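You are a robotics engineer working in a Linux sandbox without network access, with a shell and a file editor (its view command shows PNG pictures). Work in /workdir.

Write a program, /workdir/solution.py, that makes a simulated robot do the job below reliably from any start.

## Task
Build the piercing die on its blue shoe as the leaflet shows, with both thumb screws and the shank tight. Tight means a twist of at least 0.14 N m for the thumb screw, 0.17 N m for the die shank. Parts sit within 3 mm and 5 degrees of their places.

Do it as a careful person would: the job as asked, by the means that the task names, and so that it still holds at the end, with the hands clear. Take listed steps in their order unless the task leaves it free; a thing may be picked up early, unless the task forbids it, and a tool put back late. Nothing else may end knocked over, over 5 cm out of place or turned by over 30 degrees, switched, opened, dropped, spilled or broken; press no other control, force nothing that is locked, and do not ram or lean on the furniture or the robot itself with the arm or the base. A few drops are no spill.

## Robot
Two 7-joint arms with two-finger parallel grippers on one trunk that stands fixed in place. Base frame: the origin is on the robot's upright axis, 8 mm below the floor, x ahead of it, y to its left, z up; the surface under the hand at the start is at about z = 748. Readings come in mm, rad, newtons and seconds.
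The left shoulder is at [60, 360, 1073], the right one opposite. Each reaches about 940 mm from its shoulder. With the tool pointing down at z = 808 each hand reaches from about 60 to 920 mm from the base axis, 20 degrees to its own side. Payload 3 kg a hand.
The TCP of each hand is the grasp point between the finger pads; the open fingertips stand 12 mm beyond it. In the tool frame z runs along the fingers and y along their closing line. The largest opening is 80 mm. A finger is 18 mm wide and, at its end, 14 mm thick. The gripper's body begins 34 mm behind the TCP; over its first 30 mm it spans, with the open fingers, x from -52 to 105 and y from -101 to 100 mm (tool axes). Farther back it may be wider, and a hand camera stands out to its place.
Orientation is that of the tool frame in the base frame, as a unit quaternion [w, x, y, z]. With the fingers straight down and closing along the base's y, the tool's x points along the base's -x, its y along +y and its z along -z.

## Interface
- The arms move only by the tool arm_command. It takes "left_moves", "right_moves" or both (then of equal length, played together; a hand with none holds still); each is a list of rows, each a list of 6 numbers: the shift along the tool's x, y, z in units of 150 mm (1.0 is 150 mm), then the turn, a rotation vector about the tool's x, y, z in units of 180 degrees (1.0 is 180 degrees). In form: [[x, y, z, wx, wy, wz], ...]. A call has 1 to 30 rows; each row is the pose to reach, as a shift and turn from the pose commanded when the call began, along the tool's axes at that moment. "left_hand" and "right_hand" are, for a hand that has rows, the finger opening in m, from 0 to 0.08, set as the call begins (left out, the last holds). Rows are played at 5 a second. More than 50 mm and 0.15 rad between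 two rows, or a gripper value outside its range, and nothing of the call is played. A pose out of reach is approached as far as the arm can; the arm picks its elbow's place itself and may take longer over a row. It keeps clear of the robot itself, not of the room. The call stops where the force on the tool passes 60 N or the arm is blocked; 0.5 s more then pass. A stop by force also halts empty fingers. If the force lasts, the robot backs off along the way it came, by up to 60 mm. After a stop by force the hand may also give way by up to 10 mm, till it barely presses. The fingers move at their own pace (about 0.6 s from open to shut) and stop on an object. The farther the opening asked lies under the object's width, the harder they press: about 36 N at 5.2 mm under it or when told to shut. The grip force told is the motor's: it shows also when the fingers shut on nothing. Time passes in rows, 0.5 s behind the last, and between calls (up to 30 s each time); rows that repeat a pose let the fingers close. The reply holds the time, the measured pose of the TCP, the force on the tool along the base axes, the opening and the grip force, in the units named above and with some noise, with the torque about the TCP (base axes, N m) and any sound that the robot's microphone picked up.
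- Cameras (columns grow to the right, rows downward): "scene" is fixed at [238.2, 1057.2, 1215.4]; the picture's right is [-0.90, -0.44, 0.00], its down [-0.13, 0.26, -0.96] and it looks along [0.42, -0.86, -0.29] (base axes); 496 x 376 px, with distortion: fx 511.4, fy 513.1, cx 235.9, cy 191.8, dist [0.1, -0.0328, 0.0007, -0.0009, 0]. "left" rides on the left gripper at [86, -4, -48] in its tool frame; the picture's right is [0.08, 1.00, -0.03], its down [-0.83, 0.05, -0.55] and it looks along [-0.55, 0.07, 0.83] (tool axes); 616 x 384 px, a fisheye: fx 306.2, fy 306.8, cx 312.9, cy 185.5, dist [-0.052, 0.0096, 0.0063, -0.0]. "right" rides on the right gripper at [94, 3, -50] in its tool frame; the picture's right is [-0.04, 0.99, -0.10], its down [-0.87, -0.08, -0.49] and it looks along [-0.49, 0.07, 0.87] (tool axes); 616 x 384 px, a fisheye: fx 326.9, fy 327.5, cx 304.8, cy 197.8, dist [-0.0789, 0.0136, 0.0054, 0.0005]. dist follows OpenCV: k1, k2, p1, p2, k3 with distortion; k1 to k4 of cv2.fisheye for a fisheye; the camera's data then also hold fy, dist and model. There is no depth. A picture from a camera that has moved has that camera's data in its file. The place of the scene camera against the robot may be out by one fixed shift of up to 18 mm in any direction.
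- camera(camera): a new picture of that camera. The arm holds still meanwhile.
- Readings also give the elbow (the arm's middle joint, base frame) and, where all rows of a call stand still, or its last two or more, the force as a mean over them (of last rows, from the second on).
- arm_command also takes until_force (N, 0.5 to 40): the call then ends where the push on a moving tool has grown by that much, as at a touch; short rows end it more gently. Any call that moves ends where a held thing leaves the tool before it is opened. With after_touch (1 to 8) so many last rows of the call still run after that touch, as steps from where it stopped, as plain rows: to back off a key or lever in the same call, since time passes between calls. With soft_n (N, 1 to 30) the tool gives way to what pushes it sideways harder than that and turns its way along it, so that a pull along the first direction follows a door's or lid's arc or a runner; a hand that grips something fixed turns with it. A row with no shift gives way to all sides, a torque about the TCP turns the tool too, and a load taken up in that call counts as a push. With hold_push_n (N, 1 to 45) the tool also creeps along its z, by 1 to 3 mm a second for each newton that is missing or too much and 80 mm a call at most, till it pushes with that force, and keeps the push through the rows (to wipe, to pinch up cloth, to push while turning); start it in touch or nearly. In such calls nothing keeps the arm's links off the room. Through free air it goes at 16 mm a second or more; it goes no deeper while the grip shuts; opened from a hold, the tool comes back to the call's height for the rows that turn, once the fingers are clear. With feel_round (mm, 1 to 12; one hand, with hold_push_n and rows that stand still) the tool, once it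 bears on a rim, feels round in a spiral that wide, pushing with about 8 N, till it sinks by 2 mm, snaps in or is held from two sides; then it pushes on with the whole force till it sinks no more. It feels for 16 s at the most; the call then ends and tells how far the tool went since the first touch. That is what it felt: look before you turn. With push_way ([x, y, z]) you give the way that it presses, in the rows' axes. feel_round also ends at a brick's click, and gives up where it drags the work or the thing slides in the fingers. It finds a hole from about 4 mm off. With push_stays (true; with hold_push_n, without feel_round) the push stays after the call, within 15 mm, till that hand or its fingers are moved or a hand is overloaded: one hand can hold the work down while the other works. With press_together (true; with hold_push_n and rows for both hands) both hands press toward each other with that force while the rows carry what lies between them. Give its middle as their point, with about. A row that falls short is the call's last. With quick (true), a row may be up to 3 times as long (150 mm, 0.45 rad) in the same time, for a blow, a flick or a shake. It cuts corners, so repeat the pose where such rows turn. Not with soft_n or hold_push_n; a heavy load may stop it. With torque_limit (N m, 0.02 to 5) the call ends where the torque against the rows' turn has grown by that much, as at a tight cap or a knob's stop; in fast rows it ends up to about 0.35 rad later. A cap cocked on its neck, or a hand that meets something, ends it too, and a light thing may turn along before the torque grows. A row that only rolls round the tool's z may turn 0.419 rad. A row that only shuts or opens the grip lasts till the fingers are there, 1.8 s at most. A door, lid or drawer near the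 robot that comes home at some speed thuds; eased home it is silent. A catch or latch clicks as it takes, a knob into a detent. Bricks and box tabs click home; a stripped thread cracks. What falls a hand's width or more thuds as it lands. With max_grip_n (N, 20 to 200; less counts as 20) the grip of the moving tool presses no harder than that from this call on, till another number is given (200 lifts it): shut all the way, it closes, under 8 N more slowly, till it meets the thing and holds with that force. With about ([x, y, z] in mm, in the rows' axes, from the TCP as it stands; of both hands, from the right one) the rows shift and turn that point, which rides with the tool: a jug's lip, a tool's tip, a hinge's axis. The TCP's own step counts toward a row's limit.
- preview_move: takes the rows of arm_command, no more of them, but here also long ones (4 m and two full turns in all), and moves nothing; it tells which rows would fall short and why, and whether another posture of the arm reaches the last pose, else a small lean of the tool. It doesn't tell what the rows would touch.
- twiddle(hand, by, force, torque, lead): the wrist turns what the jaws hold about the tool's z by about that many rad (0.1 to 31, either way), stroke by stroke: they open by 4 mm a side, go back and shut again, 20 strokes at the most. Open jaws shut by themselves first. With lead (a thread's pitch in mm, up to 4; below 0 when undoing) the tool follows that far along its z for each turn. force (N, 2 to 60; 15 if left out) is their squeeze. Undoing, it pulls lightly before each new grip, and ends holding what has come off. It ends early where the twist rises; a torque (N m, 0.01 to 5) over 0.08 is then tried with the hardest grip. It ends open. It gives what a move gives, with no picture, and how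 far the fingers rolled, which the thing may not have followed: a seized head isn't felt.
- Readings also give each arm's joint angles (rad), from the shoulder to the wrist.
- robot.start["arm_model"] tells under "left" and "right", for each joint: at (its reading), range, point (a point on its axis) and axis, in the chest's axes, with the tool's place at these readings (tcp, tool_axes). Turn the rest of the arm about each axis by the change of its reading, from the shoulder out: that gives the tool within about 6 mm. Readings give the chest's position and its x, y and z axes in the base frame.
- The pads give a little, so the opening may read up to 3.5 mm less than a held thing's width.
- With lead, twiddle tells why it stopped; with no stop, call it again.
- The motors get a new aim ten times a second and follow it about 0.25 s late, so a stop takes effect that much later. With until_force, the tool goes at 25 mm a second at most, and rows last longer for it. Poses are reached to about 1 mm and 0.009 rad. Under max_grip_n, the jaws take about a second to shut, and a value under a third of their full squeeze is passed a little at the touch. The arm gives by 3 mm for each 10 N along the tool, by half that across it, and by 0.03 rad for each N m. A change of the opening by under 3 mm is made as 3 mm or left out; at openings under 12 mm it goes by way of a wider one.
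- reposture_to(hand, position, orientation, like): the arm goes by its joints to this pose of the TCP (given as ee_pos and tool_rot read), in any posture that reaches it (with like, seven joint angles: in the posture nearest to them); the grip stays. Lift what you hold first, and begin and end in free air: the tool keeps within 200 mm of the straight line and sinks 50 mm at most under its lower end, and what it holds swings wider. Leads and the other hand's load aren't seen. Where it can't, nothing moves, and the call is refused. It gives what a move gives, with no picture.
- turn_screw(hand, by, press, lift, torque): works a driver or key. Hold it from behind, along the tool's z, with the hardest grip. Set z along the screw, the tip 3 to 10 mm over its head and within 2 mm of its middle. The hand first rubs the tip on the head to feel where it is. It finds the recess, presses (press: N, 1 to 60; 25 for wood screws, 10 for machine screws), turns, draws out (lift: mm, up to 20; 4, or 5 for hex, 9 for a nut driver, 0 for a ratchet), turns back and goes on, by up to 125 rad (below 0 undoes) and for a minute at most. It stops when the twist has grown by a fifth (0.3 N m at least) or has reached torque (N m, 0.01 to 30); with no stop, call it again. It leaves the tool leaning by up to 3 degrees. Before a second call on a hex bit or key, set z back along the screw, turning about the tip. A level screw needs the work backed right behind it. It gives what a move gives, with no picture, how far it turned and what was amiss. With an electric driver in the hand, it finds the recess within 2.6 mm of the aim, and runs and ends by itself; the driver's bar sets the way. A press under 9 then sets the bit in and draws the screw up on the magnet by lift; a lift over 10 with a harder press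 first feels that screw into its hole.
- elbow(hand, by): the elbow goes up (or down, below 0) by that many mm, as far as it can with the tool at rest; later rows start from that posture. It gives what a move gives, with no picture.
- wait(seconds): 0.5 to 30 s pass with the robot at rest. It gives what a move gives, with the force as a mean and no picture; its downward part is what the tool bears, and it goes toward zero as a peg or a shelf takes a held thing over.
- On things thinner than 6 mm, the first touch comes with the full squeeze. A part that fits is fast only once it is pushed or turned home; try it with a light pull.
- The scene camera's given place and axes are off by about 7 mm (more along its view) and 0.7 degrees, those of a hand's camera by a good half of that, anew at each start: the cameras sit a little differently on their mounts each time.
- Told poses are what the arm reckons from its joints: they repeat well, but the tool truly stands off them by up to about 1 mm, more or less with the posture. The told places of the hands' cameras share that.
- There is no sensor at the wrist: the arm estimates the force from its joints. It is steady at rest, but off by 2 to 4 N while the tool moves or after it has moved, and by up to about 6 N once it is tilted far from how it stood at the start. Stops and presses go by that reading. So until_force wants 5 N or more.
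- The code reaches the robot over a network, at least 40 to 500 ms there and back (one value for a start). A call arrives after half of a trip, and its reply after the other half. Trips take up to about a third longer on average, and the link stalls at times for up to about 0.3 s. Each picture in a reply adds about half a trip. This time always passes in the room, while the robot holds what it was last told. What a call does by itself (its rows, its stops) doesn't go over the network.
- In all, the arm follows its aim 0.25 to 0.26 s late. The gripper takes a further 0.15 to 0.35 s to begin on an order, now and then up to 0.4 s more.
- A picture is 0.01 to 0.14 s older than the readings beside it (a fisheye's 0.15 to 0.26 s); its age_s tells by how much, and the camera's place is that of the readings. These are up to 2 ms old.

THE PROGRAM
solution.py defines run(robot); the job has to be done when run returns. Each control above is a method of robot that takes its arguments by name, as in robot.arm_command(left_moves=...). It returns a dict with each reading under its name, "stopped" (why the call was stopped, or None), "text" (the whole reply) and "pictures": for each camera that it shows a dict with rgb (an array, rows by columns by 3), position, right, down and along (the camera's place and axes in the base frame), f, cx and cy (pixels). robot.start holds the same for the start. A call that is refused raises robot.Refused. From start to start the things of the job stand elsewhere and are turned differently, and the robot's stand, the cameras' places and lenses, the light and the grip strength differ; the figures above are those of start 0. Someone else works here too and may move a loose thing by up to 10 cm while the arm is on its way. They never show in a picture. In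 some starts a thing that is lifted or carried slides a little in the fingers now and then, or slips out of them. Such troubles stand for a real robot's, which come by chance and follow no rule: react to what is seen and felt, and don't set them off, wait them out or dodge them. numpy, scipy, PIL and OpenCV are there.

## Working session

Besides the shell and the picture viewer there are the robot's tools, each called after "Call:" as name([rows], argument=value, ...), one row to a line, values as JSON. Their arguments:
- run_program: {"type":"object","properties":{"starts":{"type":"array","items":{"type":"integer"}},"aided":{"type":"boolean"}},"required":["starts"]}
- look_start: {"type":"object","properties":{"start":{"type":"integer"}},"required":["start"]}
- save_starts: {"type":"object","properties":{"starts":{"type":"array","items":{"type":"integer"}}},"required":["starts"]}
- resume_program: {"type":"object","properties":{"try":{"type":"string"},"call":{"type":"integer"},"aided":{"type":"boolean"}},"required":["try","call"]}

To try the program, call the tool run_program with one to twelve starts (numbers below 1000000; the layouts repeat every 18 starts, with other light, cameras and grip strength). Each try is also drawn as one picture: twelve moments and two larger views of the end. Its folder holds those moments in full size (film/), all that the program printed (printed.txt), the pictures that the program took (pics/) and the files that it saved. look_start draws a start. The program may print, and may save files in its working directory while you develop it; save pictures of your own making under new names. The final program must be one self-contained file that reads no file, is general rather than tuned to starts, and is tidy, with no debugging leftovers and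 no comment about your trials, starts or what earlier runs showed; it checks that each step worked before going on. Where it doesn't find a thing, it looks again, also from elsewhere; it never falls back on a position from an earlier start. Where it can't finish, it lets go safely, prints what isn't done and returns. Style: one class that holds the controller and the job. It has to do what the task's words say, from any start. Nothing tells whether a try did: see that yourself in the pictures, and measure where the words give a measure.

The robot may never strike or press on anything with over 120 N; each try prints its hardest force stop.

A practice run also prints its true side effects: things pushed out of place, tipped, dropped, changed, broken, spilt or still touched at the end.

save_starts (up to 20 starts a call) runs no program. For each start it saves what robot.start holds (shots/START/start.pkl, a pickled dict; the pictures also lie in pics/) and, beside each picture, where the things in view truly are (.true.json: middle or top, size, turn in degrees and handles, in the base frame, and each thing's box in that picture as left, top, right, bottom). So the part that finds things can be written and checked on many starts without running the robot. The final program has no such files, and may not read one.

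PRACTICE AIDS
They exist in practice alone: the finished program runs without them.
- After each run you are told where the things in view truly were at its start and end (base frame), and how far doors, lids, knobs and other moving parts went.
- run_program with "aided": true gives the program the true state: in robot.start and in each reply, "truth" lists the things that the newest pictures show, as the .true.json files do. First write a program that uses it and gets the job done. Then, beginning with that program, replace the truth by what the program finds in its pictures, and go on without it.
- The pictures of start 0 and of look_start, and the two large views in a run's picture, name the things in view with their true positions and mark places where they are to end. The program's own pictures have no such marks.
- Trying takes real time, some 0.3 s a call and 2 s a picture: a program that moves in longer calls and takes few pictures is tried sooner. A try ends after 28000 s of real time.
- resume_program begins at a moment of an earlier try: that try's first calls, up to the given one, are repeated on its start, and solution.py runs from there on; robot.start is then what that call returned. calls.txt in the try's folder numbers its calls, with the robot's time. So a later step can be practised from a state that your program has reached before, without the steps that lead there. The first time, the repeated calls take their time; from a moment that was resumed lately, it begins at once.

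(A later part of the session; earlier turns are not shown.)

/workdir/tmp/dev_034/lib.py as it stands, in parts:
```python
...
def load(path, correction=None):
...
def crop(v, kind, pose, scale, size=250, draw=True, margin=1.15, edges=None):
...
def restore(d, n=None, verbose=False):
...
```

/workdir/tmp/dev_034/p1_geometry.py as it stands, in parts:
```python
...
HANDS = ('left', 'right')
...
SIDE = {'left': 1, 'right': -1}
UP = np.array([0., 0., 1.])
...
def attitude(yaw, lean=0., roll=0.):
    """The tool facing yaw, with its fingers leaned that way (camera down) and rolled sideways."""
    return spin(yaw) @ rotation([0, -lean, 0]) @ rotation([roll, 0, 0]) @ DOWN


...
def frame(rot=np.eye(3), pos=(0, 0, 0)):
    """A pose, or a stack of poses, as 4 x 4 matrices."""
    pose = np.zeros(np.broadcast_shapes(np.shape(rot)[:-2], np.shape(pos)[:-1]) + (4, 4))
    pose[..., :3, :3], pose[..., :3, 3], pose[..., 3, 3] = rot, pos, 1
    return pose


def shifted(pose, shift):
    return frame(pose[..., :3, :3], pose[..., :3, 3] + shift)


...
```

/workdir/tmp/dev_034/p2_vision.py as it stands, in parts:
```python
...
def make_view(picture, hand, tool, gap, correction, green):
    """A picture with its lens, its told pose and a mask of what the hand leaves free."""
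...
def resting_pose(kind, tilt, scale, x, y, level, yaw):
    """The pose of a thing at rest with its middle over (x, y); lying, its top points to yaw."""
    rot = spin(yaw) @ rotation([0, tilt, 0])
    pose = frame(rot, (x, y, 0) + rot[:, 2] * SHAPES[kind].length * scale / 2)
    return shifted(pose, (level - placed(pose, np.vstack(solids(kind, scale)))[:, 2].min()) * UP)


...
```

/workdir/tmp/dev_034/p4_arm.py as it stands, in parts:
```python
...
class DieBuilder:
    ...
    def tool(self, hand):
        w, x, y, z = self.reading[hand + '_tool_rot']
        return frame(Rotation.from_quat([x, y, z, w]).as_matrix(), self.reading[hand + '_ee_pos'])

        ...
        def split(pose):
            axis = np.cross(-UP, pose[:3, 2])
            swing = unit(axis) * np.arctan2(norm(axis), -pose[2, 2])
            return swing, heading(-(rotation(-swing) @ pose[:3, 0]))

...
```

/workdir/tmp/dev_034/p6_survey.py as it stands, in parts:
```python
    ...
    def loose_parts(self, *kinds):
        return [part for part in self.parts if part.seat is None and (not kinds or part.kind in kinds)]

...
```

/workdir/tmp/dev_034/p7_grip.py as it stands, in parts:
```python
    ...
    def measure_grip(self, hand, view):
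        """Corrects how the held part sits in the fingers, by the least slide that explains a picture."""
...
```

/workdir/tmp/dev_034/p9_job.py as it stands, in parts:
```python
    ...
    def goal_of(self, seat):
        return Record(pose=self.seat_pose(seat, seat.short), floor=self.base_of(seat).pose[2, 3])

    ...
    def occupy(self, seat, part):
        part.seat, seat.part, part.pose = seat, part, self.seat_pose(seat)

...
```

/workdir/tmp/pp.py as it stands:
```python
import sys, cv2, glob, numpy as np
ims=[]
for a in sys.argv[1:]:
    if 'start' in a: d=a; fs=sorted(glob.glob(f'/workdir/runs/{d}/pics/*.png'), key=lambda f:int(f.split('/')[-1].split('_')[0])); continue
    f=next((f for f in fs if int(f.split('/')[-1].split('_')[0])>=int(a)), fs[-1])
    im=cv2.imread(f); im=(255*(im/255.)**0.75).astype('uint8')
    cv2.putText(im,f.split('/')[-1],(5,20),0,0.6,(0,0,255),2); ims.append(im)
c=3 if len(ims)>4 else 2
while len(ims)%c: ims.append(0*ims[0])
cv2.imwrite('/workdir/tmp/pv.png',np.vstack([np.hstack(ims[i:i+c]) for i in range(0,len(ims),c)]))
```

View /workdir/tmp/pv.png

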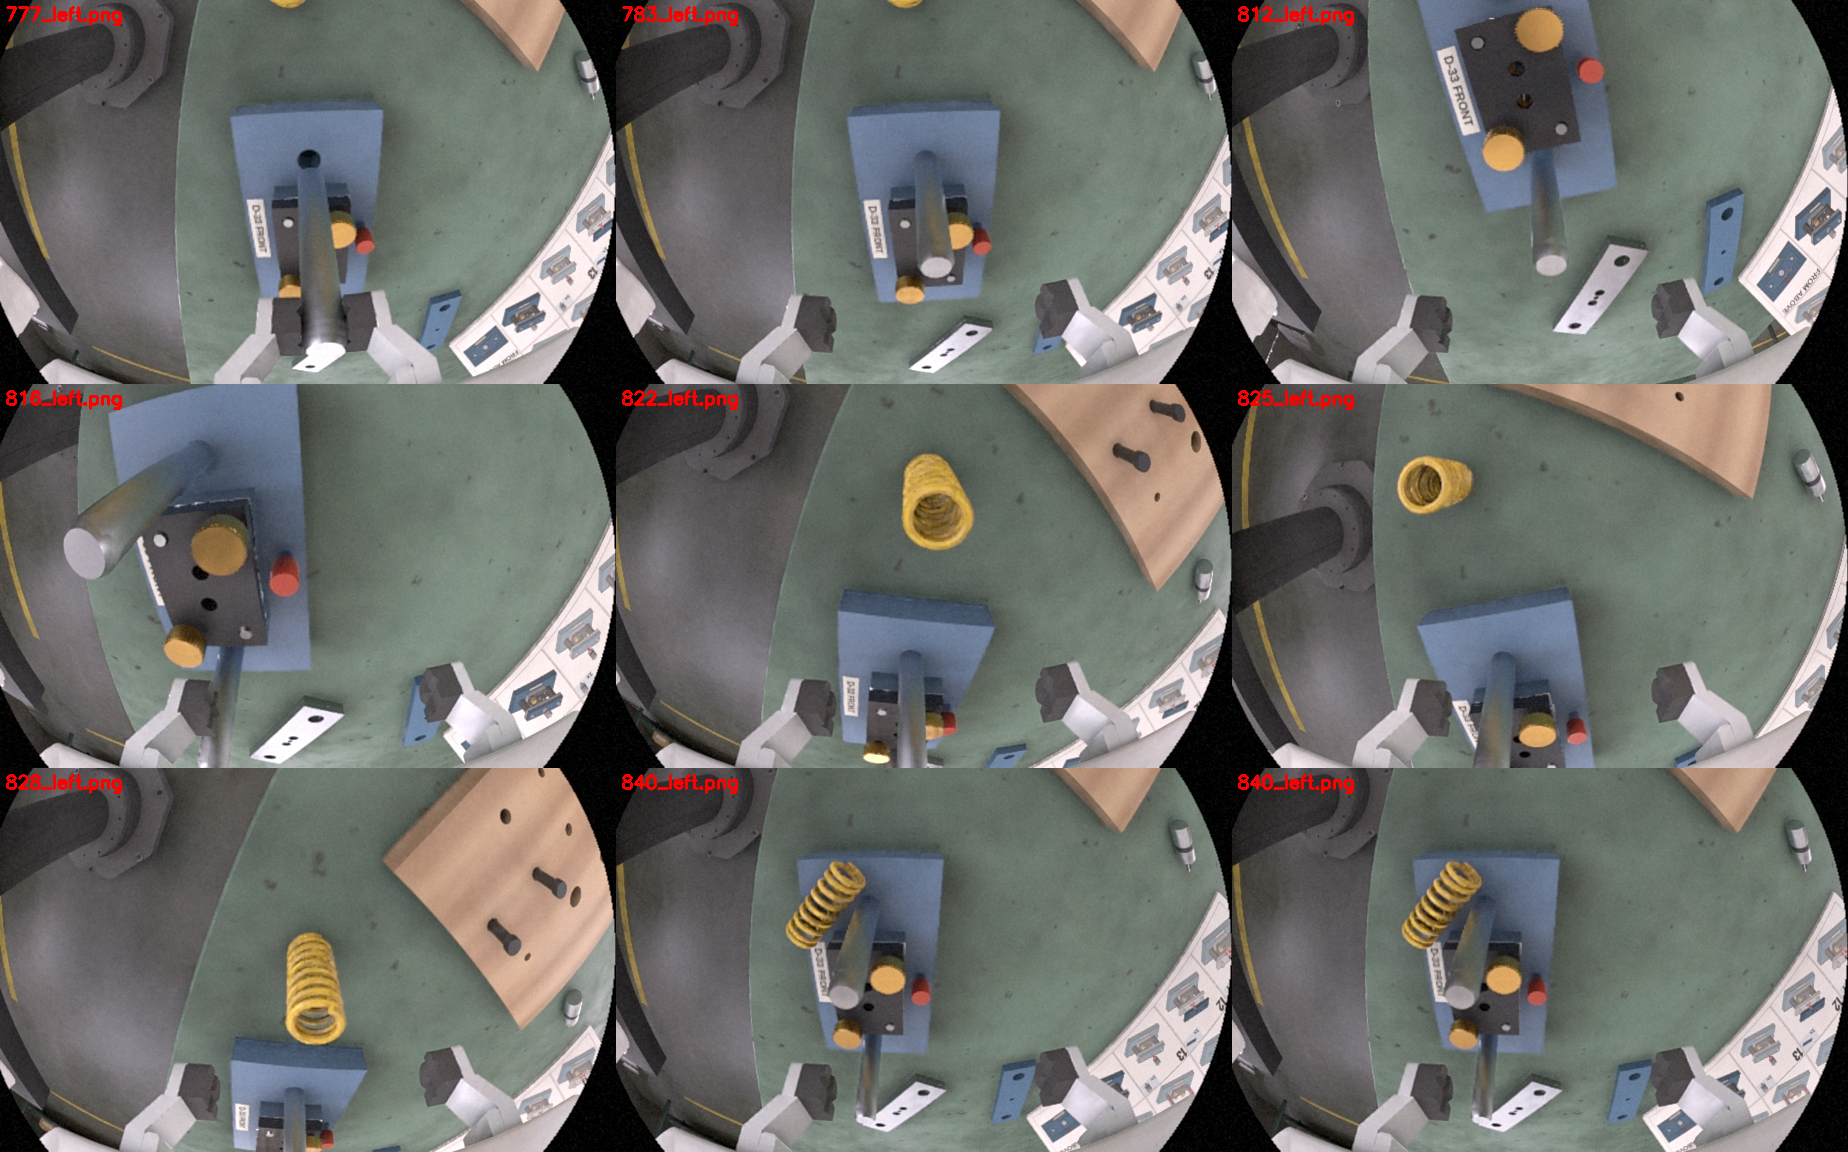

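```bash
cd /workdir; ls -la runs/034_start1025 | head -20; cat runs/034_start1025/pics/840_left.json; python tmp/pp.py 034_start1025 876 879 884 887 890 893; cat dev/lib.py
```

```text
total 1624
drwxr-xr-x   4 agent agent    4096 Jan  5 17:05 .
drwxr-xr-x 132 agent agent    4096 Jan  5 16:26 ..
-rw-r--r--   1 agent agent   27268 Jan  1  1970 calls.txt
drwxr-xr-x   2 agent agent    4096 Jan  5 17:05 film
-rw-r--r--   1 agent agent 1477329 Jan  1  1970 film.png
drwxr-xr-x   2 agent agent   20480 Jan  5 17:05 pics
-rw-r--r--   1 agent agent     684 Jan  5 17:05 printed.txt
-rw-r--r--   1 agent agent  114903 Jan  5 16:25 solution.py
{"position": [637.8, 64.9, 953.8], "right": [0.9841, 0.1776, 0.0056], "down": [0.1491, -0.8424, 0.5178], "along": [0.0967, -0.5087, -0.8555], "f": 313.3, "cx": 295.5, "cy": 180.5, "fy": 313.8, "dist": [-0.0829, -0.0029, 0.0084, 0.0003], "model": "fisheye", "age_s": 0.182}import sys, glob, pickle, os, json
import numpy as np, cv2
from types import SimpleNamespace as Record
np.set_printoptions(precision=2, suppress=True, linewidth=200)
src = ''.join(open(f).read() for f in sorted(glob.glob('/workdir/dev/p[1-9]*.py')))
exec(src, globals())
sys.path.insert(0, '/workdir/dev')
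from sheet import sheet
_G = {}
def load(path, correction=None):
    d, state, truth = pickle.load(open(path, 'rb'))
    v = Record(**d); v.rgb = cv2.imdecode(v.rgb, 1)
    if correction is not None: v.camera = calibrated(v, correction[v.hand]) if correction[v.hand] is not None else v.told
    elif state['correction'][v.hand] is None: v.camera = v.told
    v.shades, v.grain = shades(v.rgb)
    v.free = free_of_hand(v, v.gap)
    if not hasattr(v, 'green'):
        key = os.path.dirname(path), v.hand
        if key not in _G:
            for f in sorted(glob.glob(key[0] + '/*.pkl'))[2::4]:
                w = Record(**pickle.load(open(f, 'rb'))[0])
                if w.hand == v.hand: w.rgb = cv2.imdecode(w.rgb, 1); w.free = free_of_hand(w, w.gap); _G[key] = bench_green(w); break
        v.green = _G[key]
    v.colours = {k: np.float16(x) for k, x in colours(v).items()}; v.state = state; v.truth = truth
    return v
def load_run(d, final=True):
    files = sorted(glob.glob(d + '/v/*.pkl'))
    st = pickle.load(open(files[-1], 'rb'))[1]
    return [load(f, st['correction'] if final else None) for f in files], Record(**st)
def ortho(v, pose, hx, hy, res=0.4):
    xs = np.arange(-hx, hx, res); ys = np.arange(hy, -hy, -res)
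    g = np.stack(list(np.meshgrid(xs, ys)) + [np.zeros((len(ys), len(xs)))], -1)
    return sample(v.rgb, project(v, g @ pose[:3, :3].T + pose[:3, 3]))
NAMES = {'dowel pin': 'dowel', 'guide post': 'post', 'die plate': 'die plate', 'die button': 'button', 'stripper plate': 'stripper',
         'lift spring': 'spring', 'punch plate': 'punch plate', 'headed punch': 'punch', 'top plate': 'top plate', 'stop pin': 'stop pin', 'thumb screw': 'screw', 'die shank': 'shank'}
import collections; NAMES = collections.defaultdict(lambda: 'other', NAMES)
def truths(views):
    out = {}
    for v in views:
        t = v.truth
        if isinstance(t, dict): t = t.get('things', t)
        for x in t or []:
            out[(x['name'], tuple(np.round(np.array(x['centre'][:2]) / 6)))] = x
    res = []
    for x in out.values():
        if not any(y['name'] == x['name'] and norm(np.array(y['centre']) - x['centre']) < 4 for y in res): res.append(x)
    return res
def crop(v, kind, pose, scale, size=250, draw=True, margin=1.15, edges=None):
    shape = SHAPES[kind]
    eye = placed(np.linalg.inv(pose), v.camera[:3, 3]) / scale
    pts = (turned_outline(shape, eye) if shape.round else slab_outline(shape))[0]
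    px = project(v, placed(pose, pts * scale))
    c = (px.max(0) + px.min(0)) / 2; z = size / (max(np.ptp(px, axis=0)) * margin + 12)
    M = np.array([[z, 0, size / 2 - z * c[0]], [0, z, size / 2 - z * c[1]]])
    rgb = (255 * (v.rgb / 255.) ** 0.7 * (0.75 + 0.25 * v.free[..., None])).astype('uint8')
    im = cv2.warpAffine(rgb, M, (size, size), flags=cv2.INTER_CUBIC)
    if draw:
        for p in px * z + M[:, 2]: cv2.circle(im, tuple((p * 16).round().astype(int)), 12, (255, 0, 255), -1, cv2.LINE_AA, 4)
    if edges is not None:
        for p in edges.pixels * z + M[:, 2]: cv2.circle(im, tuple((p * 16).round().astype(int)), 10, (0, 255, 255), -1, cv2.LINE_AA, 4)
    return im
def closes(d):
    out = {}
    for l in open(d + '/log.txt'):
        if ' close ' in l:
            n, i = map(int, l.split()[-2:]); out.setdefault(i, []).append(load(f'{d}/v/{n:04d}.pkl'))
    return out
def restore(d, n=None, verbose=False):
    files = sorted(glob.glob(f'{d}/c/*.pkl'))
    f = (files[0] if files else sorted(glob.glob(d + '/v/*.pkl'))[-1]) if n is None else f'{d}/v/{n:04d}.pkl' if os.path.exists(f'{d}/v/{n:04d}.pkl') else f'{d}/c/{n:04d}.pkl'
    state = pickle.load(open(f, 'rb'))[1]
    for p in state['parts']:
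        for k, x in dict(ground='bench', missed=False, last=None, width=None).items(): vars(p).setdefault(k, x)
        if not isinstance(p.ground, list): p.ground = ['wood'] if p.ground is None else [] if p.ground == 'bench' else [p.ground]
    b = DieBuilder.__new__(DieBuilder); vars(b).update(state); b.note = print if verbose else (lambda *a: None)
    b.latest = {}
    for f in sorted(glob.glob(d + '/v/*.pkl'))[:5:4]:
        v = load(f, b.correction); b.latest[v.hand] = v
    return b
def hand_truth(d):
    """per held picture: truth centre minus believed centre (tool axes), truth tilt minus believed tilt"""
    out = []
    for f in sorted(glob.glob(d + '/v/*.pkl')):
        v, st, T = pickle.load(open(f, 'rb')); part = st['held'][v['hand']]
        if part is None or not T: continue
        pose = v['tool'] @ part.grip; c = placed(pose, (0, 0, -SHAPES[part.kind].length * st['scale'] / 2))
        t = min(T, key=lambda t: norm(t['centre'] - c))
        if norm(t['centre'] - c) < 25: out.append((v['n'], part.kind, (t['centre'] - c) @ v['tool'][:3, :3], t['tilt'] - np.degrees(np.arccos(pose[2, 2].clip(-1, 1)))))
    return out
def draw_map(b, extra=(), lo=(430, -620), hi=(1060, 620), z=0.8):
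    im = np.full((int((hi[0] - lo[0]) * z), int((hi[1] - lo[1]) * z), 3), 255, np.uint8)
    px = lambda p: np.c_[(hi[1] - p[:, 1]) * z, (hi[0] - p[:, 0]) * z].round().astype(np.int32)
    cv2.polylines(im, [px(b.bench)], True, (0, 160, 0))
    for t in b.things:
        if t.pose is None: continue
        for x, y, yaw, hx, hy, r, top in prisms(t.kind, t.pose, b.scale)[:1 if t.kind == 'leaflet' else 9]:
            ring = (rim(hx, hy, 30)[:, None] + circle(r, 12)).reshape(-1, 3)
            cv2.polylines(im, [cv2.convexHull(px(placed(frame(spin(yaw), (x, y, 0)), ring)))], True, (0, 0, 0), 1, cv2.LINE_AA)
        if t.kind not in ('dowel', 'punch'): cv2.putText(im, t.kind[:7], tuple(px(t.pose[None, :3, 3])[0] + (10, 0)), 0, 0.35, (200, 0, 0), 1, cv2.LINE_AA)
    for h in HANDS: cv2.circle(im, tuple(px(b.shoulder[h][None])[0]), int(755 * z), (150, 150, 255))
    for p in extra: cv2.polylines(im, [px(p)], True, (0, 0, 255))
    return im
```

View /workdir/tmp/pv.png

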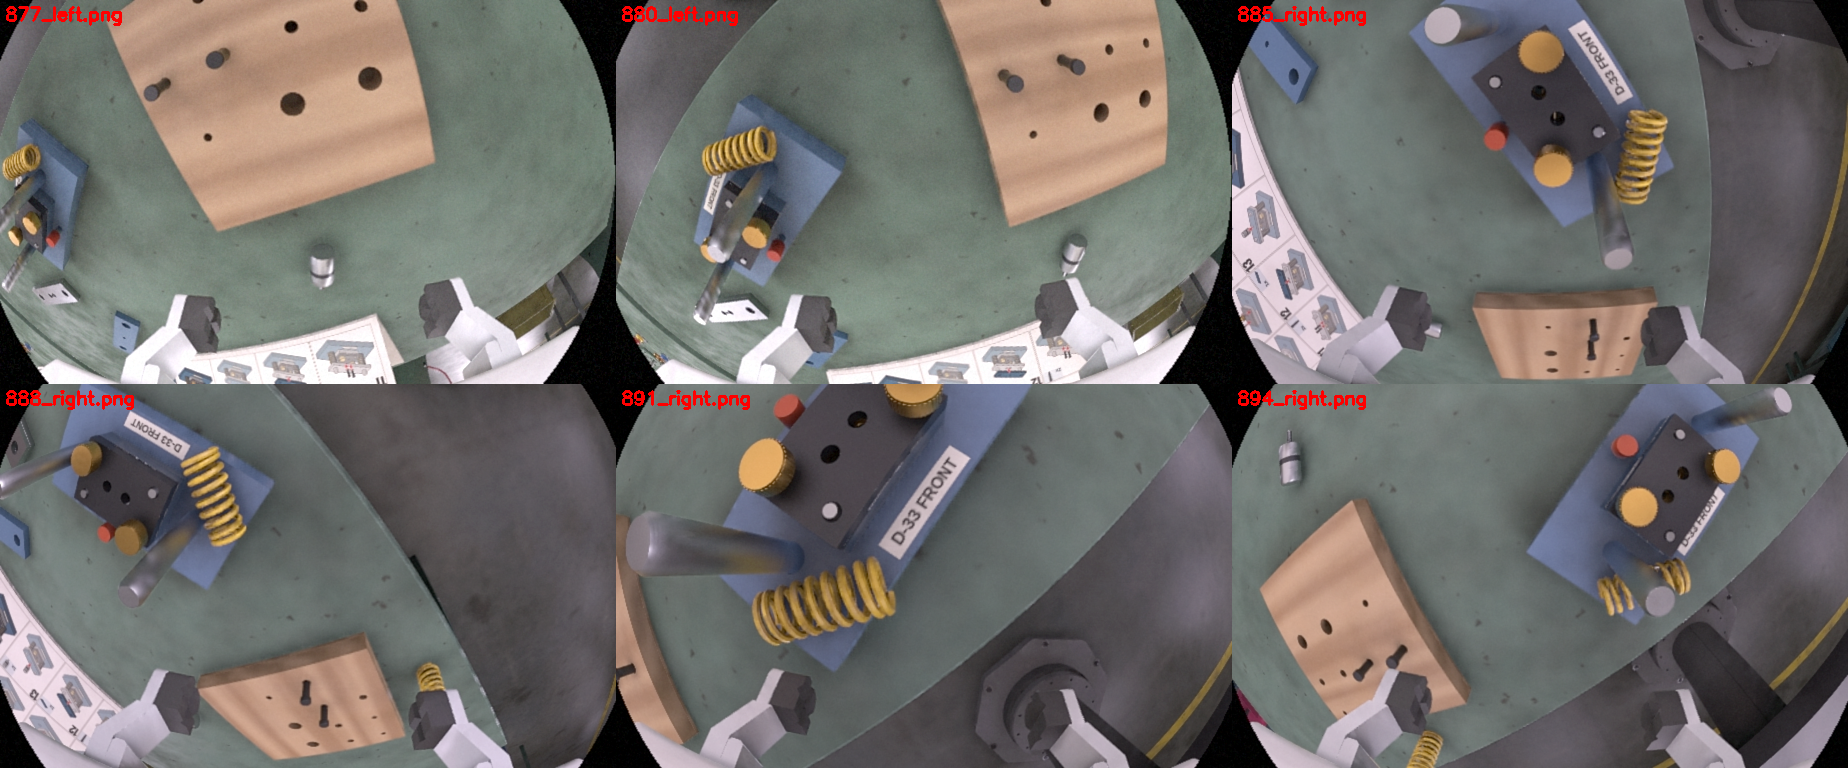

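```bash
cd /workdir; ls runs/034_start1029/pics/*.png | sed 's/.*\///' | sort -n | tail -12 | tr '\n' ' '; L=$(ls runs/034_start1029/pics/*.png | sed 's/.*\///; s/_.*//' | sort -n | tail -6 | tr '\n' ' '); python tmp/pp.py 034_start1029 $L; tail -32 runs/034_start1029/calls.txt | awk '{printf "%s@%s:%s ",$1,$2,substr($4,1,3)}'
```

```text
1026_right.png 1029_right.png 1032_right.png 1035_right.png 1043_right.png 1050_right.png 1053_right.png 1056_right.png 1059_right.png 1062_right.png 1065_right.png 1077_right.png 992@2054.0:pre 993@2057.4:arm 994@2057.7:cam 995@2058.4:pre 996@2061.0:arm 997@2061.3:cam 998@2062.5:pre 999@2065.9:arm 1000@2066.2:cam 1001@2067.9:arm 1002@2069.8:arm 1003@2071.0:arm 1004@2072.2:arm 1005@2074.2:arm 1006@2075.4:arm 1007@2076.6:arm 1008@2078.0:arm 1009@2080.0:arm 1010@2080.4:pre 1011@2086.0:arm 1012@2086.2:cam 1013@2088.9:arm 1014@2091.1:arm 1015@2093.2:arm 1016@2095.3:arm 1017@2097.5:arm 1018@2099.7:arm 1019@2101.8:arm 1020@2104.1:arm 1021@2104.9:pre 1022@2110.3:arm 1023@2111.3:arm 
```

View /workdir/tmp/pv.png

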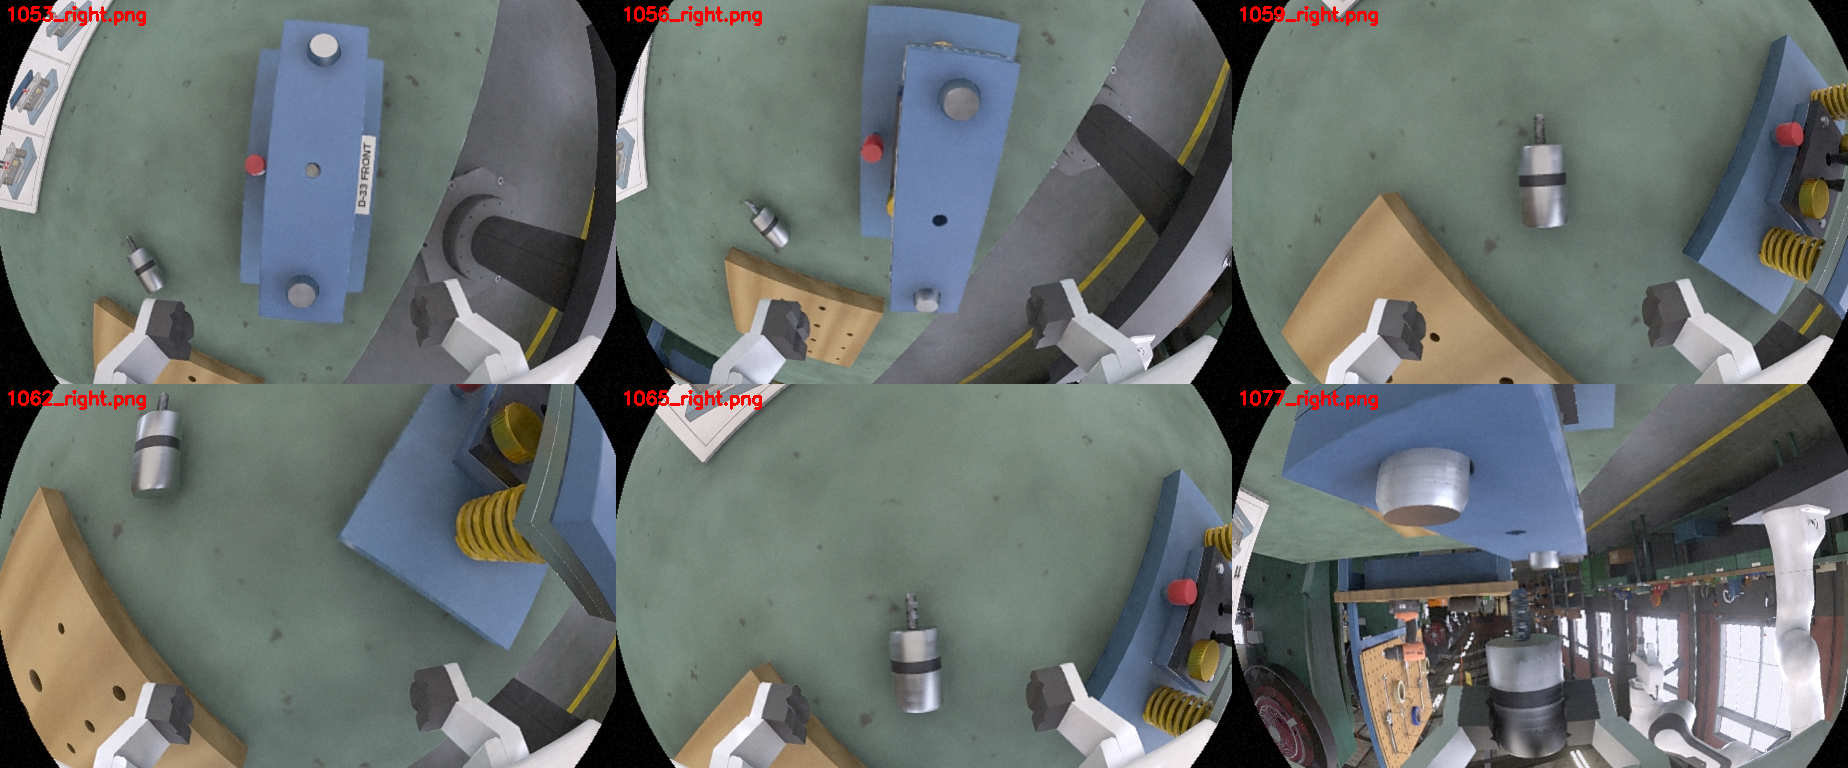

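```bash
cd /workdir; cat tmp/dry.py | head -60; sed -n '/^def symmetries/,$p' dev/p3_fit.py; grep -n "^def " dev/p2_vision.py dev/p3_fit.py | cut -c1-150
```

```text
exec(open('/workdir/dev/lib.py').read())
import time, copy
class Dry(DieBuilder):
    def note(self,*a):
        if VERBOSE: print('   ',*a)
    def stereo(self, hand, points, heights=(100, 125, 155, 190), **w):
        if LOOK: self.viewpoint(hand, points, heights=heights, **w)
        return []
    def inspect(self, hand, part, like=None): return self.stereo(hand, self.landmarks(part), like=like)
    def pick(self, part, goal, plan):
        self.inspect(plan.hand, part, plan.pick)
        part.width=plan.width; part.grip=np.linalg.inv(plan.pick)@part.pose; self.held[plan.hand]=part
        if plan.cost>4.5: self.ev.append(f'{part.kind}:{plan.cost:.1f}'+(f'SKEW{plan.opening:.0f}' if plan.opening>plan.width+11 else ''))
    def set_down(self, hand, spot):
        part=self.held[hand]; self.place_pose(hand,spot); part.pose,part.floor,part.ground=spot.pose,spot.floor,[]; self.held[hand]=None
        self.ev.append('r-'+part.kind+('(end)' if part.width>grip_width(part.kind,self.scale)+.1 else ''))
    def view_slab(self,hand,slab,like): self.stereo(hand,placed(slab.pose, SHAPES[slab.kind].holes * (1.1, 1.1, 0)),(110, 140, 175, 210, 250),like=like)
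    def insert(self, hand, seat, views):
        part=self.held[hand]; self.place_pose(hand,self.goal_of(seat)); part.seat,seat.part,part.pose=seat,part,self.seat_pose(seat); self.held[hand]=None; seat.proud=seat.short
    def press_home(self, seat): self.upright_pose(self.seat_pose(seat)[:3,3]+15*UP,0)
    def tighten(self, seat):
        hand,tool=self.upright_pose(seat.part.pose[:3,3]+4*UP,32)
        c=min(self.clearance(hand,frame(attitude(a),tool[:3,3]),hand_points(32),self.obstacles()) for a in np.arange(0,6.3,.2))
        if c<3: self.ev.append(f'SWEEP {c:.0f}')
    def recognise(self, slab, views): self.carry_along(slab,shifted(slab.pose,vars(self).pop('pend',0))); return True
    def bear_down(self,*a): pass
    def blend_aim(self,*a): pass
    def force(self,*a): pass
    def rub(self,slab,way):
        hand,step=DieBuilder.rub(self,slab,way); self.pend=step*.93; self.ev.append('rub-'+slab.kind); return hand,step
    def shove(self,slab,axis,*a):
        hand,step=DieBuilder.shove(self,slab,axis,*a); self.pend=step; self.ev.append(f's{axis}'); return hand,step
    def press(self,*a): pass
    def reach(self,hand,goal): pass
    def set_gap(self,*a): pass
    def lower(self,*a): return False
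    def shift(self,*a,**k): pass
    def withdraw(self,*a): pass
    def move(self,*a,**k): pass
    def find_lost(self): pass
    def let_go(self): self.held={h:None for h in HANDS}
def scatter(b,rng):
    parts=[p for p in b.parts if p.kind not in('post','dowel','punch')]
    for p in parts: p.pose=None
    rng.shuffle(parts); parts.sort(key=lambda p:SHAPES[p.kind].round)
    for p in parts:
        for _ in range(5000):
            x,y=rng.uniform(480,910),b.shoe.pose[1,3]+rng.uniform(-380,450)
            pose=resting_pose(p.kind,np.pi/2*(p.kind in TIGHT),b.scale,x,y,b.level,rng.uniform(0,7))
            pts=placed(pose,np.vstack(solids(p.kind,b.scale)))
            if b.inland(pts).min()>20 and plan_distance(pts,b.obstacles()).min()>12 and plan_distance(pts,prisms('leaflet',b.leaflet.pose,1)).min()>20 and min(norm(b.shoulder[h][:2]-(x,y)) for h in HANDS)<882: break
        p.pose,p.floor=pose,b.level
def dry(b):
    vars(b).pop("note",0); b.__class__=Dry; b.ev=[]; b.unreached={h:[] for h in HANDS}; b.robot=Record(Refused=KeyError); home=b.shoe.pose
    def att(step,*a):
        for i in range(3):
            try: return step(*a)
            except Failure as f:
                b.let_go()
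                if i==2 or 'still' not in str(f): raise
def symmetries(kind):
    """The turns about its axis that leave a part as it is."""
    return frame(spin(np.radians(np.arange(0, 360, 10 if SHAPES[kind].round else 180))))
dev/p2_vision.py:4:def project(view, points, camera=None):
dev/p2_vision.py:10:def to_pixels(view, local):
dev/p2_vision.py:17:def sample(image, pixels):
dev/p2_vision.py:22:def blank_out(mask, pixels, margin):
dev/p2_vision.py:28:def shades(rgb):
dev/p2_vision.py:35:def make_view(picture, hand, tool, gap, correction, green):
dev/p2_vision.py:51:def free_of_hand(view, gap):
dev/p2_vision.py:61:def tones(view):
dev/p2_vision.py:67:def bench_green(view):
dev/p2_vision.py:75:def bench_tone(view, tone):
dev/p2_vision.py:84:def colours(view):
dev/p2_vision.py:104:def resting_tilts(kind):
dev/p2_vision.py:110:def steady_tilts(kind):
dev/p2_vision.py:117:def tipped_tilt(kind):
dev/p2_vision.py:123:def resting_pose(kind, tilt, scale, x, y, level, yaw):
dev/p2_vision.py:130:def propped(kind, pose, scale, floor, obstacles):
dev/p2_vision.py:148:def tilted(kind, pose, scale, turn):
dev/p2_vision.py:154:def stencil(kind, tilt, scale):
dev/p2_vision.py:184:def plan_view(views, low, high, level, cell=2.):
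dev/p2_vision.py:218:def matches(plan, groups, yaws, count, allowed=True):
dev/p3_fit.py:5:def solids(kind, scale):
dev/p3_fit.py:14:def slab_outline(shape):
dev/p3_fit.py:32:def turned_outline(shape, eye):
dev/p3_fit.py:67:def find_edges(view, kind, pose, scale, window, floor):
dev/p3_fit.py:96:def edge_errors(edges, pose, scale, bloom, camera=None):
dev/p3_fit.py:102:def fit(views, kind, pose, scale, axes, spread, windows=(4, 2, 1, 0.5), floor=0.):
dev/p3_fit.py:137:def coverage(view, kind, pose, scale, floor=0.):
dev/p3_fit.py:148:def calibrated(view, correction):
dev/p3_fit.py:152:def adjust_camera(sightings, pose, scale, rise=15.):
dev/p3_fit.py:182:def prisms(kind, pose, scale):
dev/p3_fit.py:200:def plan_distance(points, obstacles):
dev/p3_fit.py:210:def hand_points(gap):
dev/p3_fit.py:220:def grip_width(kind, scale):
dev/p3_fit.py:225:def side_grips(kind, scale, slant):
dev/p3_fit.py:245:def end_grips(length):
dev/p3_fit.py:253:def square_grips(kind, scale):
dev/p3_fit.py:264:def skew_grips(kind, scale):
dev/p3_fit.py:276:def symmetries(kind):
```

```bash
cd /workdir; sed -n 35,60p dev/p2_vision.py; sed -n 104,128p dev/p2_vision.py; sed -n 67,150p dev/p3_fit.py; sed -n 182,275p dev/p3_fit.py
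```

```text
def make_view(picture, hand, tool, gap, correction, green):
    """A picture with its lens, its told pose and a mask of what the hand leaves free."""
    axes = np.array([picture['right'], picture['down'], picture['along']], float).T
    told = frame(Rotation.from_matrix(axes).as_matrix(), picture['position'])
    view = Record(hand=hand, tool=tool, gap=gap, told=told, camera=told, rgb=picture['rgb'],
                  dist=np.array(picture['dist']), focal=np.array([picture['f'], picture['fy']]),
                  centre=np.array([picture['cx'], picture['cy']]))
    if correction is not None:
        view.camera = calibrated(view, correction)
    view.free = free_of_hand(view, gap)
    view.shades, view.grain = shades(view.rgb)
    view.green = bench_green(view) if green is None else green
    view.colours = {material: np.float16(likeness) for material, likeness in colours(view).items()}
    return view


def free_of_hand(view, gap):
    """A mask of the lens's circle less the fingers at an opening."""
    rows, columns = np.indices(view.rgb.shape[:2])
    mask = (np.hypot(columns - view.centre[0], rows - view.centre[1]) < 308).astype(np.float32)
    for box in hand_boxes(gap)[:7]:
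        corners = lattice(*(np.linspace(*side, 5) for side in box))
        blank_out(mask, project(view, placed(view.tool, corners)), 16 if view.camera is view.told else 4)
    return mask


def resting_tilts(kind):
    """How a part can rest: upright, on its side and, where its ends differ, on its head."""
    shape = SHAPES[kind]
    return [0, np.pi / 2, np.pi][:1 if not shape.round else 2 if shape.plain else 3]


def steady_tilts(kind):
    """How a part is best put down: slender and top-heavy ones on their side."""
    if kind in ('button', 'spring', 'stop pin'):
        return [0, np.pi / 2]
    return [np.pi / 2] if SHAPES[kind].round else [0]


def tipped_tilt(kind):
    """The tilt of a lying part whose thin end has sunk to the ground."""
    (_, neck, radius, _), *stem = SHAPES[kind].steps
    return np.pi / 2 - min((np.arctan2(radius - r, neck - end) for _, end, r, _ in stem), default=0)


def resting_pose(kind, tilt, scale, x, y, level, yaw):
    """The pose of a thing at rest with its middle over (x, y); lying, its top points to yaw."""
    rot = spin(yaw) @ rotation([0, tilt, 0])
    pose = frame(rot, (x, y, 0) + rot[:, 2] * SHAPES[kind].length * scale / 2)
    return shifted(pose, (level - placed(pose, np.vstack(solids(kind, scale)))[:, 2].min()) * UP)

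def find_edges(view, kind, pose, scale, window, floor):
    """Looks across a thing's expected outline, within window mm, for its edges in the picture."""
    shape = SHAPES[kind]
    eye = placed(np.linalg.inv(pose), view.camera[:3, 3]) / scale
    points, tangent, outward, group = turned_outline(shape, eye) if shape.round else slab_outline(shape)
    pixels, ahead, beside = (project(view, placed(pose, p * scale))
                             for p in (points, points + 0.1 * tangent, points + 0.1 * outward))
    along = unit(ahead - pixels)
    across = along[:, ::-1] * (1, -1)
    across *= np.sign(np.sum(across * (beside - pixels), 1))[:, None]
    width = max(2., window * view.focal[0] / (norm(eye) * scale))
    steps = np.arange(-np.ceil(width) - 4, np.ceil(width) + 4.1, 0.5)
    line = pixels[:, None] + across[:, None] * steps[:, None]
    slope = np.gradient(np.mean([sample(view.shades, line + t * along[:, None]) for t in (-1, 0, 1)], 0), 0.5, axis=1)
    strength = norm(slope) / view.grain
    strength[group == 0] *= np.where(slope[group == 0, :, 0] < 0, 1, 0.3)
    peaks = (strength >= np.roll(strength, 1, 1)) & (strength >= np.roll(strength, -1, 1))
    merit = strength * peaks * np.exp(-(steps / width) ** 2) * (np.abs(steps) <= width + 1)
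    best, rows = np.clip(merit.argmax(1), 2, len(steps) - 3), np.arange(len(points))
    low, top, high = (strength[rows, best + i] for i in (-2, 0, 2))
    offset = steps[best] + np.clip(0.5 * (high - low) / np.maximum(2 * top - low - high, 1e-6), -0.5, 0.5)
    seen = sample(view.free, line[:, np.abs(steps) <= 3]).min(1) > 0.99
    seen &= placed(pose, points * scale)[:, 2] > floor
    weight = ramp(top * (merit.max(1) > 0), 1, 5)
    return Record(view=view, points=points[seen], across=across[seen], group=group[seen],
                  pixels=(pixels + across * offset[:, None])[seen], weight=weight[seen],
                  share=seen.mean())


def edge_errors(edges, pose, scale, bloom, camera=None):
    """How far each edge lies off the outline, in pixels; blur widens each group by its bloom."""
    expected = project(edges.view, placed(pose, edges.points * scale), camera)
    return np.sum((edges.pixels - expected) * edges.across, 1) - bloom[edges.group]


def fit(views, kind, pose, scale, axes, spread, windows=(4, 2, 1, 0.5), floor=0.):
    """Fits a thing's outline, as far as it lies above floor, to pictures.

    spread says how far it may move along and turn about the three axes of the pose axes, and
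    how far its scale may change. The result's support is the share of the outline that was found.
    """
    spread = np.r_[spread, 0.4, 0.4]
    loose = spread > 0

    def unpack(x):
        values = np.zeros(9)
        values[loose] = x * spread[loose]
        motion = axes @ frame(rotation(values[3:6]), values[:3]) @ np.linalg.inv(axes)
        return motion @ pose, scale + values[6], values[7:]

    def errors(x):
        return np.concatenate([edge_errors(edges, *unpack(x)) for edges in found])

    def misfit(x, softness):
        """Stray edges count for little, and all those of one picture for no more than 16."""
        error = errors(x) * weight / softness
        trust = softness * np.sqrt(16 * len(views) / max(len(error), 20))
        return np.r_[trust * np.sign(error) * np.sqrt(np.log1p(error ** 2)), x]

    x = np.zeros(loose.sum())
    for window in windows:
        found = [find_edges(view, kind, *unpack(x)[:2], window, floor) for view in views]
        weight = np.concatenate([edges.weight for edges in found])
        x = least_squares(misfit, x, args=[max(window, 0.6)], ftol=1e-4).x
    hits = (np.abs(errors(x)) < 1.2) & (weight > 0.4)
    by_view = np.split(hits, np.cumsum([len(edges.weight) for edges in found])[:-1])
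    return Record(pose=unpack(x)[0], scale=unpack(x)[1], edges=found, support=hits.sum() / max(len(hits), 20),
                  supports=[(some.sum() + 3) / (len(some) + 6) for some in by_view])


def coverage(view, kind, pose, scale, floor=0.):
    """In a picture, the share of a thing's own colour within its outline, and that of ground round it."""
    def share(region, material):
        return ((region * view.free * view.colours[material]).sum() + 5) / ((region * view.free).sum() + 10)

    masks = np.ones((3, *view.free.shape), np.float32)
    for solid, (mask, margin) in product(solids(kind, scale), zip(masks, (0, 3, 6))):
        blank_out(mask, project(view, np.maximum(placed(pose, solid), (-np.inf, -np.inf, floor))), margin)
    return share(1 - masks[0], SHAPES[kind].colour), share(masks[1] - masks[2], 'ground')


def calibrated(view, correction):
    return view.told @ frame(rotation(correction[3:6]), correction[:3])

def prisms(kind, pose, scale):
    """A thing as upright prisms: rows of x, y, yaw, half length, half width, rounding and top."""
    if kind == 'leaflet':
        return [(*placed(pose, (0, LEAFLET_SLOPE * (z - 20) + 60, 0))[:2], heading(pose[:3, 0]),
                 LEAFLET_HALF_WIDTH + 15, 60, 0, pose[2, 3] + z) for z in range(20, 320, 30)]
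    shape = SHAPES[kind]
    if not shape.round:
        top = placed(pose, solids(kind, scale)[0])[:, 2].max()
        return [(*pose[:2, 3], heading(pose[:3, 0]), *shape.size[:2] * scale / 2, 0, top)]
    rows, tilt = [], norm(pose[:2, 2])
    for a, b, r, _ in shape.steps:
        ends, r = placed(pose, np.outer((a, b), UP) * scale), r * scale
        half = norm(ends[0, :2] - ends[1, :2]) / 2
        body = (half, r, 0) if tilt > 0.7 else (half, 0, r)
        rows.append((*ends.mean(0)[:2], heading(pose[:3, 2]), *body, ends[:, 2].max() + r * tilt))
    return rows


def plan_distance(points, obstacles):
    """Distance, seen from above, of each point from each prism; below zero inside it."""
    x, y, yaw, half_x, half_y, rounding, _ = np.asarray(obstacles).T
    dx, dy = points[..., 0, None] - x, points[..., 1, None] - y
    u = np.abs(dx * np.cos(yaw) + dy * np.sin(yaw)) - half_x
    v = np.abs(dy * np.cos(yaw) - dx * np.sin(yaw)) - half_y
    return np.hypot(np.maximum(u, 0), np.maximum(v, 0)) + np.minimum(np.maximum(u, v), 0) - rounding


@cache
def hand_points(gap):
    """Points on the underside of the hand, in the tool frame."""
    points = []
    for i, (x, y, z) in enumerate(hand_boxes(gap)):
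        step = 5 if i < 6 else 11
        points.append(lattice(span(*x, step), span(*y, step), z[1:]))
        points.append(lattice(x, span(*y, 2 * step), span(*z, 2 * step)[:-1]))
    return np.vstack(points)


def grip_width(kind, scale):
    shape = SHAPES[kind]
    return scale * (2 * shape.radius if shape.round else shape.size[1])


def side_grips(kind, scale, slant):
    """Ways to hold a part by its sides at a slant: poses of the tool in its frame and how poor each is."""
    shape = SHAPES[kind]
    if shape.round:
        asides, depths = np.arange(-12, 13, 1.5), np.r_[np.arange(-9, 12, 1.5), np.arange(12, shape.length / 2, 8)]
        thick = min(b for _, b, r, _ in shape.steps if r == shape.radius)
        flank = lattice([0], [0], np.arange(thick + 0.25, 0, 0.5)) * scale
    else:
        asides, depths = np.array([-40, -20, 0, 20, 40]), np.arange(-9, shape.length - 10, 0.5)
        flank = lattice(np.arange(0.5, shape.size[0]) - shape.size[0] / 2, [0], -np.arange(0.5, shape.length)) * scale
    rot, places = rotation([0, -slant, 0]) @ DOWN, lattice(asides, [0], -depths)
    x, _, z = np.moveaxis((flank - places[:, None]) @ rot, 2, 0)
    edge = np.minimum(9 - np.abs(x), np.minimum(FINGERTIP - z, z + 7))
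    contact = ramp(edge, -0.5, 1.5).sum(1) * (0.5 if shape.round else 0.07) + 1e-6
    costs = 8 / contact + 0.7 * np.sqrt(abs(slant)) + slant ** 2 + np.abs(places) @ (0.03, 0, 0.005)
    off_palm = (np.vstack(solids(kind, scale)) @ rot[:, 2]).min() - places @ rot[:, 2] > -30
    best = [i for i in np.argsort(costs) if contact[i] > 3 and off_palm[i]]
    return frame(rot, places[best]), costs[best]


def end_grips(length):
    """The same for holding a lying round part by its two ends."""
    axis = np.array([(0, 0, 3), (0, 0, 6), (0, 0, 9.5), (3, 0, 6), (-3, 0, 6), (5, 0, 8), (-5, 0, 8),
                     (7.5, 0, 9.5), (-7.5, 0, 9.5)])
    return frame(rotation([np.pi / 2, 0, 0]), -length / 2 * UP) @ frame(pos=-axis), 1.3 + 0.05 * norm(axis)


@cache
def square_grips(kind, scale):
    """A part's grips: for each width that it can be held by, the opening and groups of like grips."""
    shape = SHAPES[kind]
    slants = np.radians(np.arange(-150, 151, 7.5) if shape.round else np.arange(-45, 46, 7.5))
    families = [(grip_width(kind, scale), [side_grips(kind, scale, slant) for slant in slants])]
    if shape.round and shape.length < 66:
        families.append((shape.length * scale, [end_grips(shape.length * scale)]))
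    return [Record(width=width, opening=width + PICK_OPENING, groups=groups) for width, groups in families]


@cache
def skew_grips(kind, scale):
    """The same with the fingers askew to a lying part, which they turn as they close."""
    def family(skew):
        groups = [(frame(rotation([skew, 0, 0]) @ tools[:, :3, :3], tools[:, :3, 3]), costs + 2 + 4 * abs(skew))
                  for tools, costs in square]
        return Record(width=width, opening=width / np.cos(skew) + 30 * abs(np.tan(skew)) + PICK_OPENING, groups=groups)

    width, slants = grip_width(kind, scale), np.radians(np.outer((-1, 1), np.arange(45, 136, 15))).ravel()
    square = [side_grips(kind, scale, slant) for slant in slants]
    return [family(skew) for skew in np.radians([-44, -22, 22, 44])]
```

```bash
cd /workdir; cat >> dev/lib.py <<'E'
def tidy_pic(f):
    p = json.load(open(f[:-3] + 'json')); p['rgb'] = cv2.imread(f)[..., ::-1].copy(); return p
def tidy_view(d, n, gap=80, correction=np.zeros(6)):
    fs = sorted(glob.glob(f'/workdir/runs/{d}/pics/*.png'), key=lambda f: int(f.split('/')[-1].split('_')[0]))
    f = next(f for f in fs if int(f.split('/')[-1].split('_')[0]) >= n and 'scene' not in f); hand = f.split('_')[-1][:-4]
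    first = [g for g in fs if g.endswith(hand + '.png') and int(g.split('/')[-1].split('_')[0]) > 0][0]
    tool0 = frame(attitude(0, -0.1), (560, 390 * SIDE[hand], 1025))
    v0 = make_view(tidy_pic(first), hand, tool0, 80, None, None)
    told = make_view(tidy_pic(f), hand, tool0, 80, None, v0.green).told
    return make_view(tidy_pic(f), hand, told @ np.linalg.inv(v0.told) @ tool0, gap, correction, v0.green)
def staged(src, level, scale, x, y, yaw, filled, loose={}):
    """a builder like that of debug run src, with the shoe elsewhere and the first seats filled"""
    b = restore('/workdir/runs/' + src); dz = level - b.level; b.level, b.scale = level, scale
    for t in b.things:
        if t.pose is not None: t.pose = shifted(t.pose, dz * UP)
        if getattr(t, 'floor', None): t.floor += dz
    b.shoe.pose = resting_pose('shoe', 0, scale, x, y, level, np.radians(yaw))
    for seat in b.seats[:filled]: b.occupy(seat, b.loose_parts(seat.kind)[0]); seat.proud = 0
    b.unreached = {h: [] for h in HANDS}
    return b
E
ls runs | grep -E "start(219|237|255|291|201|183)$"; cat > tmp/t30.py <<'E'
exec(open('/workdir/dev/lib.py').read())
b=staged('025_start237',749.5,0.94,619,-106,-84,17)
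v1=tidy_view('034_start1029',1065); v2=tidy_view('034_start1029',1077,23)
for v in (v1,v2): print(v.tool[:3,3], np.degrees(np.arccos(-v.tool[2,2])), v.tool[:3,0])
part=b.loose_parts()[0]; seat=b.seats[-1]; goal=b.goal_of(seat)
entry=(seat.meet-seat.top)*b.scale+57*b.scale
part.grip=np.linalg.inv(v2.tool)@shifted(goal.pose,(entry+20-seat.short)*UP); print(part.grip)
part.width=23.5; b.held['right']=part; b.note=print; g=part.grip
b.measure_grip('right',v2); print(part.grip)
cv2.imwrite('tmp/pv.png',np.hstack([crop(v2,'shank',v2.tool@x,b.scale,500) for x in (g,part.grip)])[...,::-1])
pickle.dump((g,part.grip),open('tmp/g.pkl','wb'))
E
python tmp/t30.py
```

```text
012_start183
020_start183
021_start183
024_start219
025_start237
[742.17  11.23 812.91] 37.14745979760634 [ 0.53 -0.59  0.6 ]
[ 618.66 -111.3   917.43] 52.414674524006315 [-0.04 -0.61 -0.79]
[[  0.6   -0.1   -0.79 -13.15]
 [ -0.17  -0.99  -0.    -0.02]
 [ -0.78   0.14  -0.61  -3.43]
 [  0.     0.     0.     1.  ]]
in hand shank 0.27631578947368424 0.35294117647058826 [ 0.44 -0.02  0.39] -1.8305230062546567
[[  0.6   -0.1   -0.79 -13.15]
 [ -0.17  -0.99  -0.    -0.02]
 [ -0.78   0.14  -0.61  -3.43]
 [  0.     0.     0.     1.  ]]
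```

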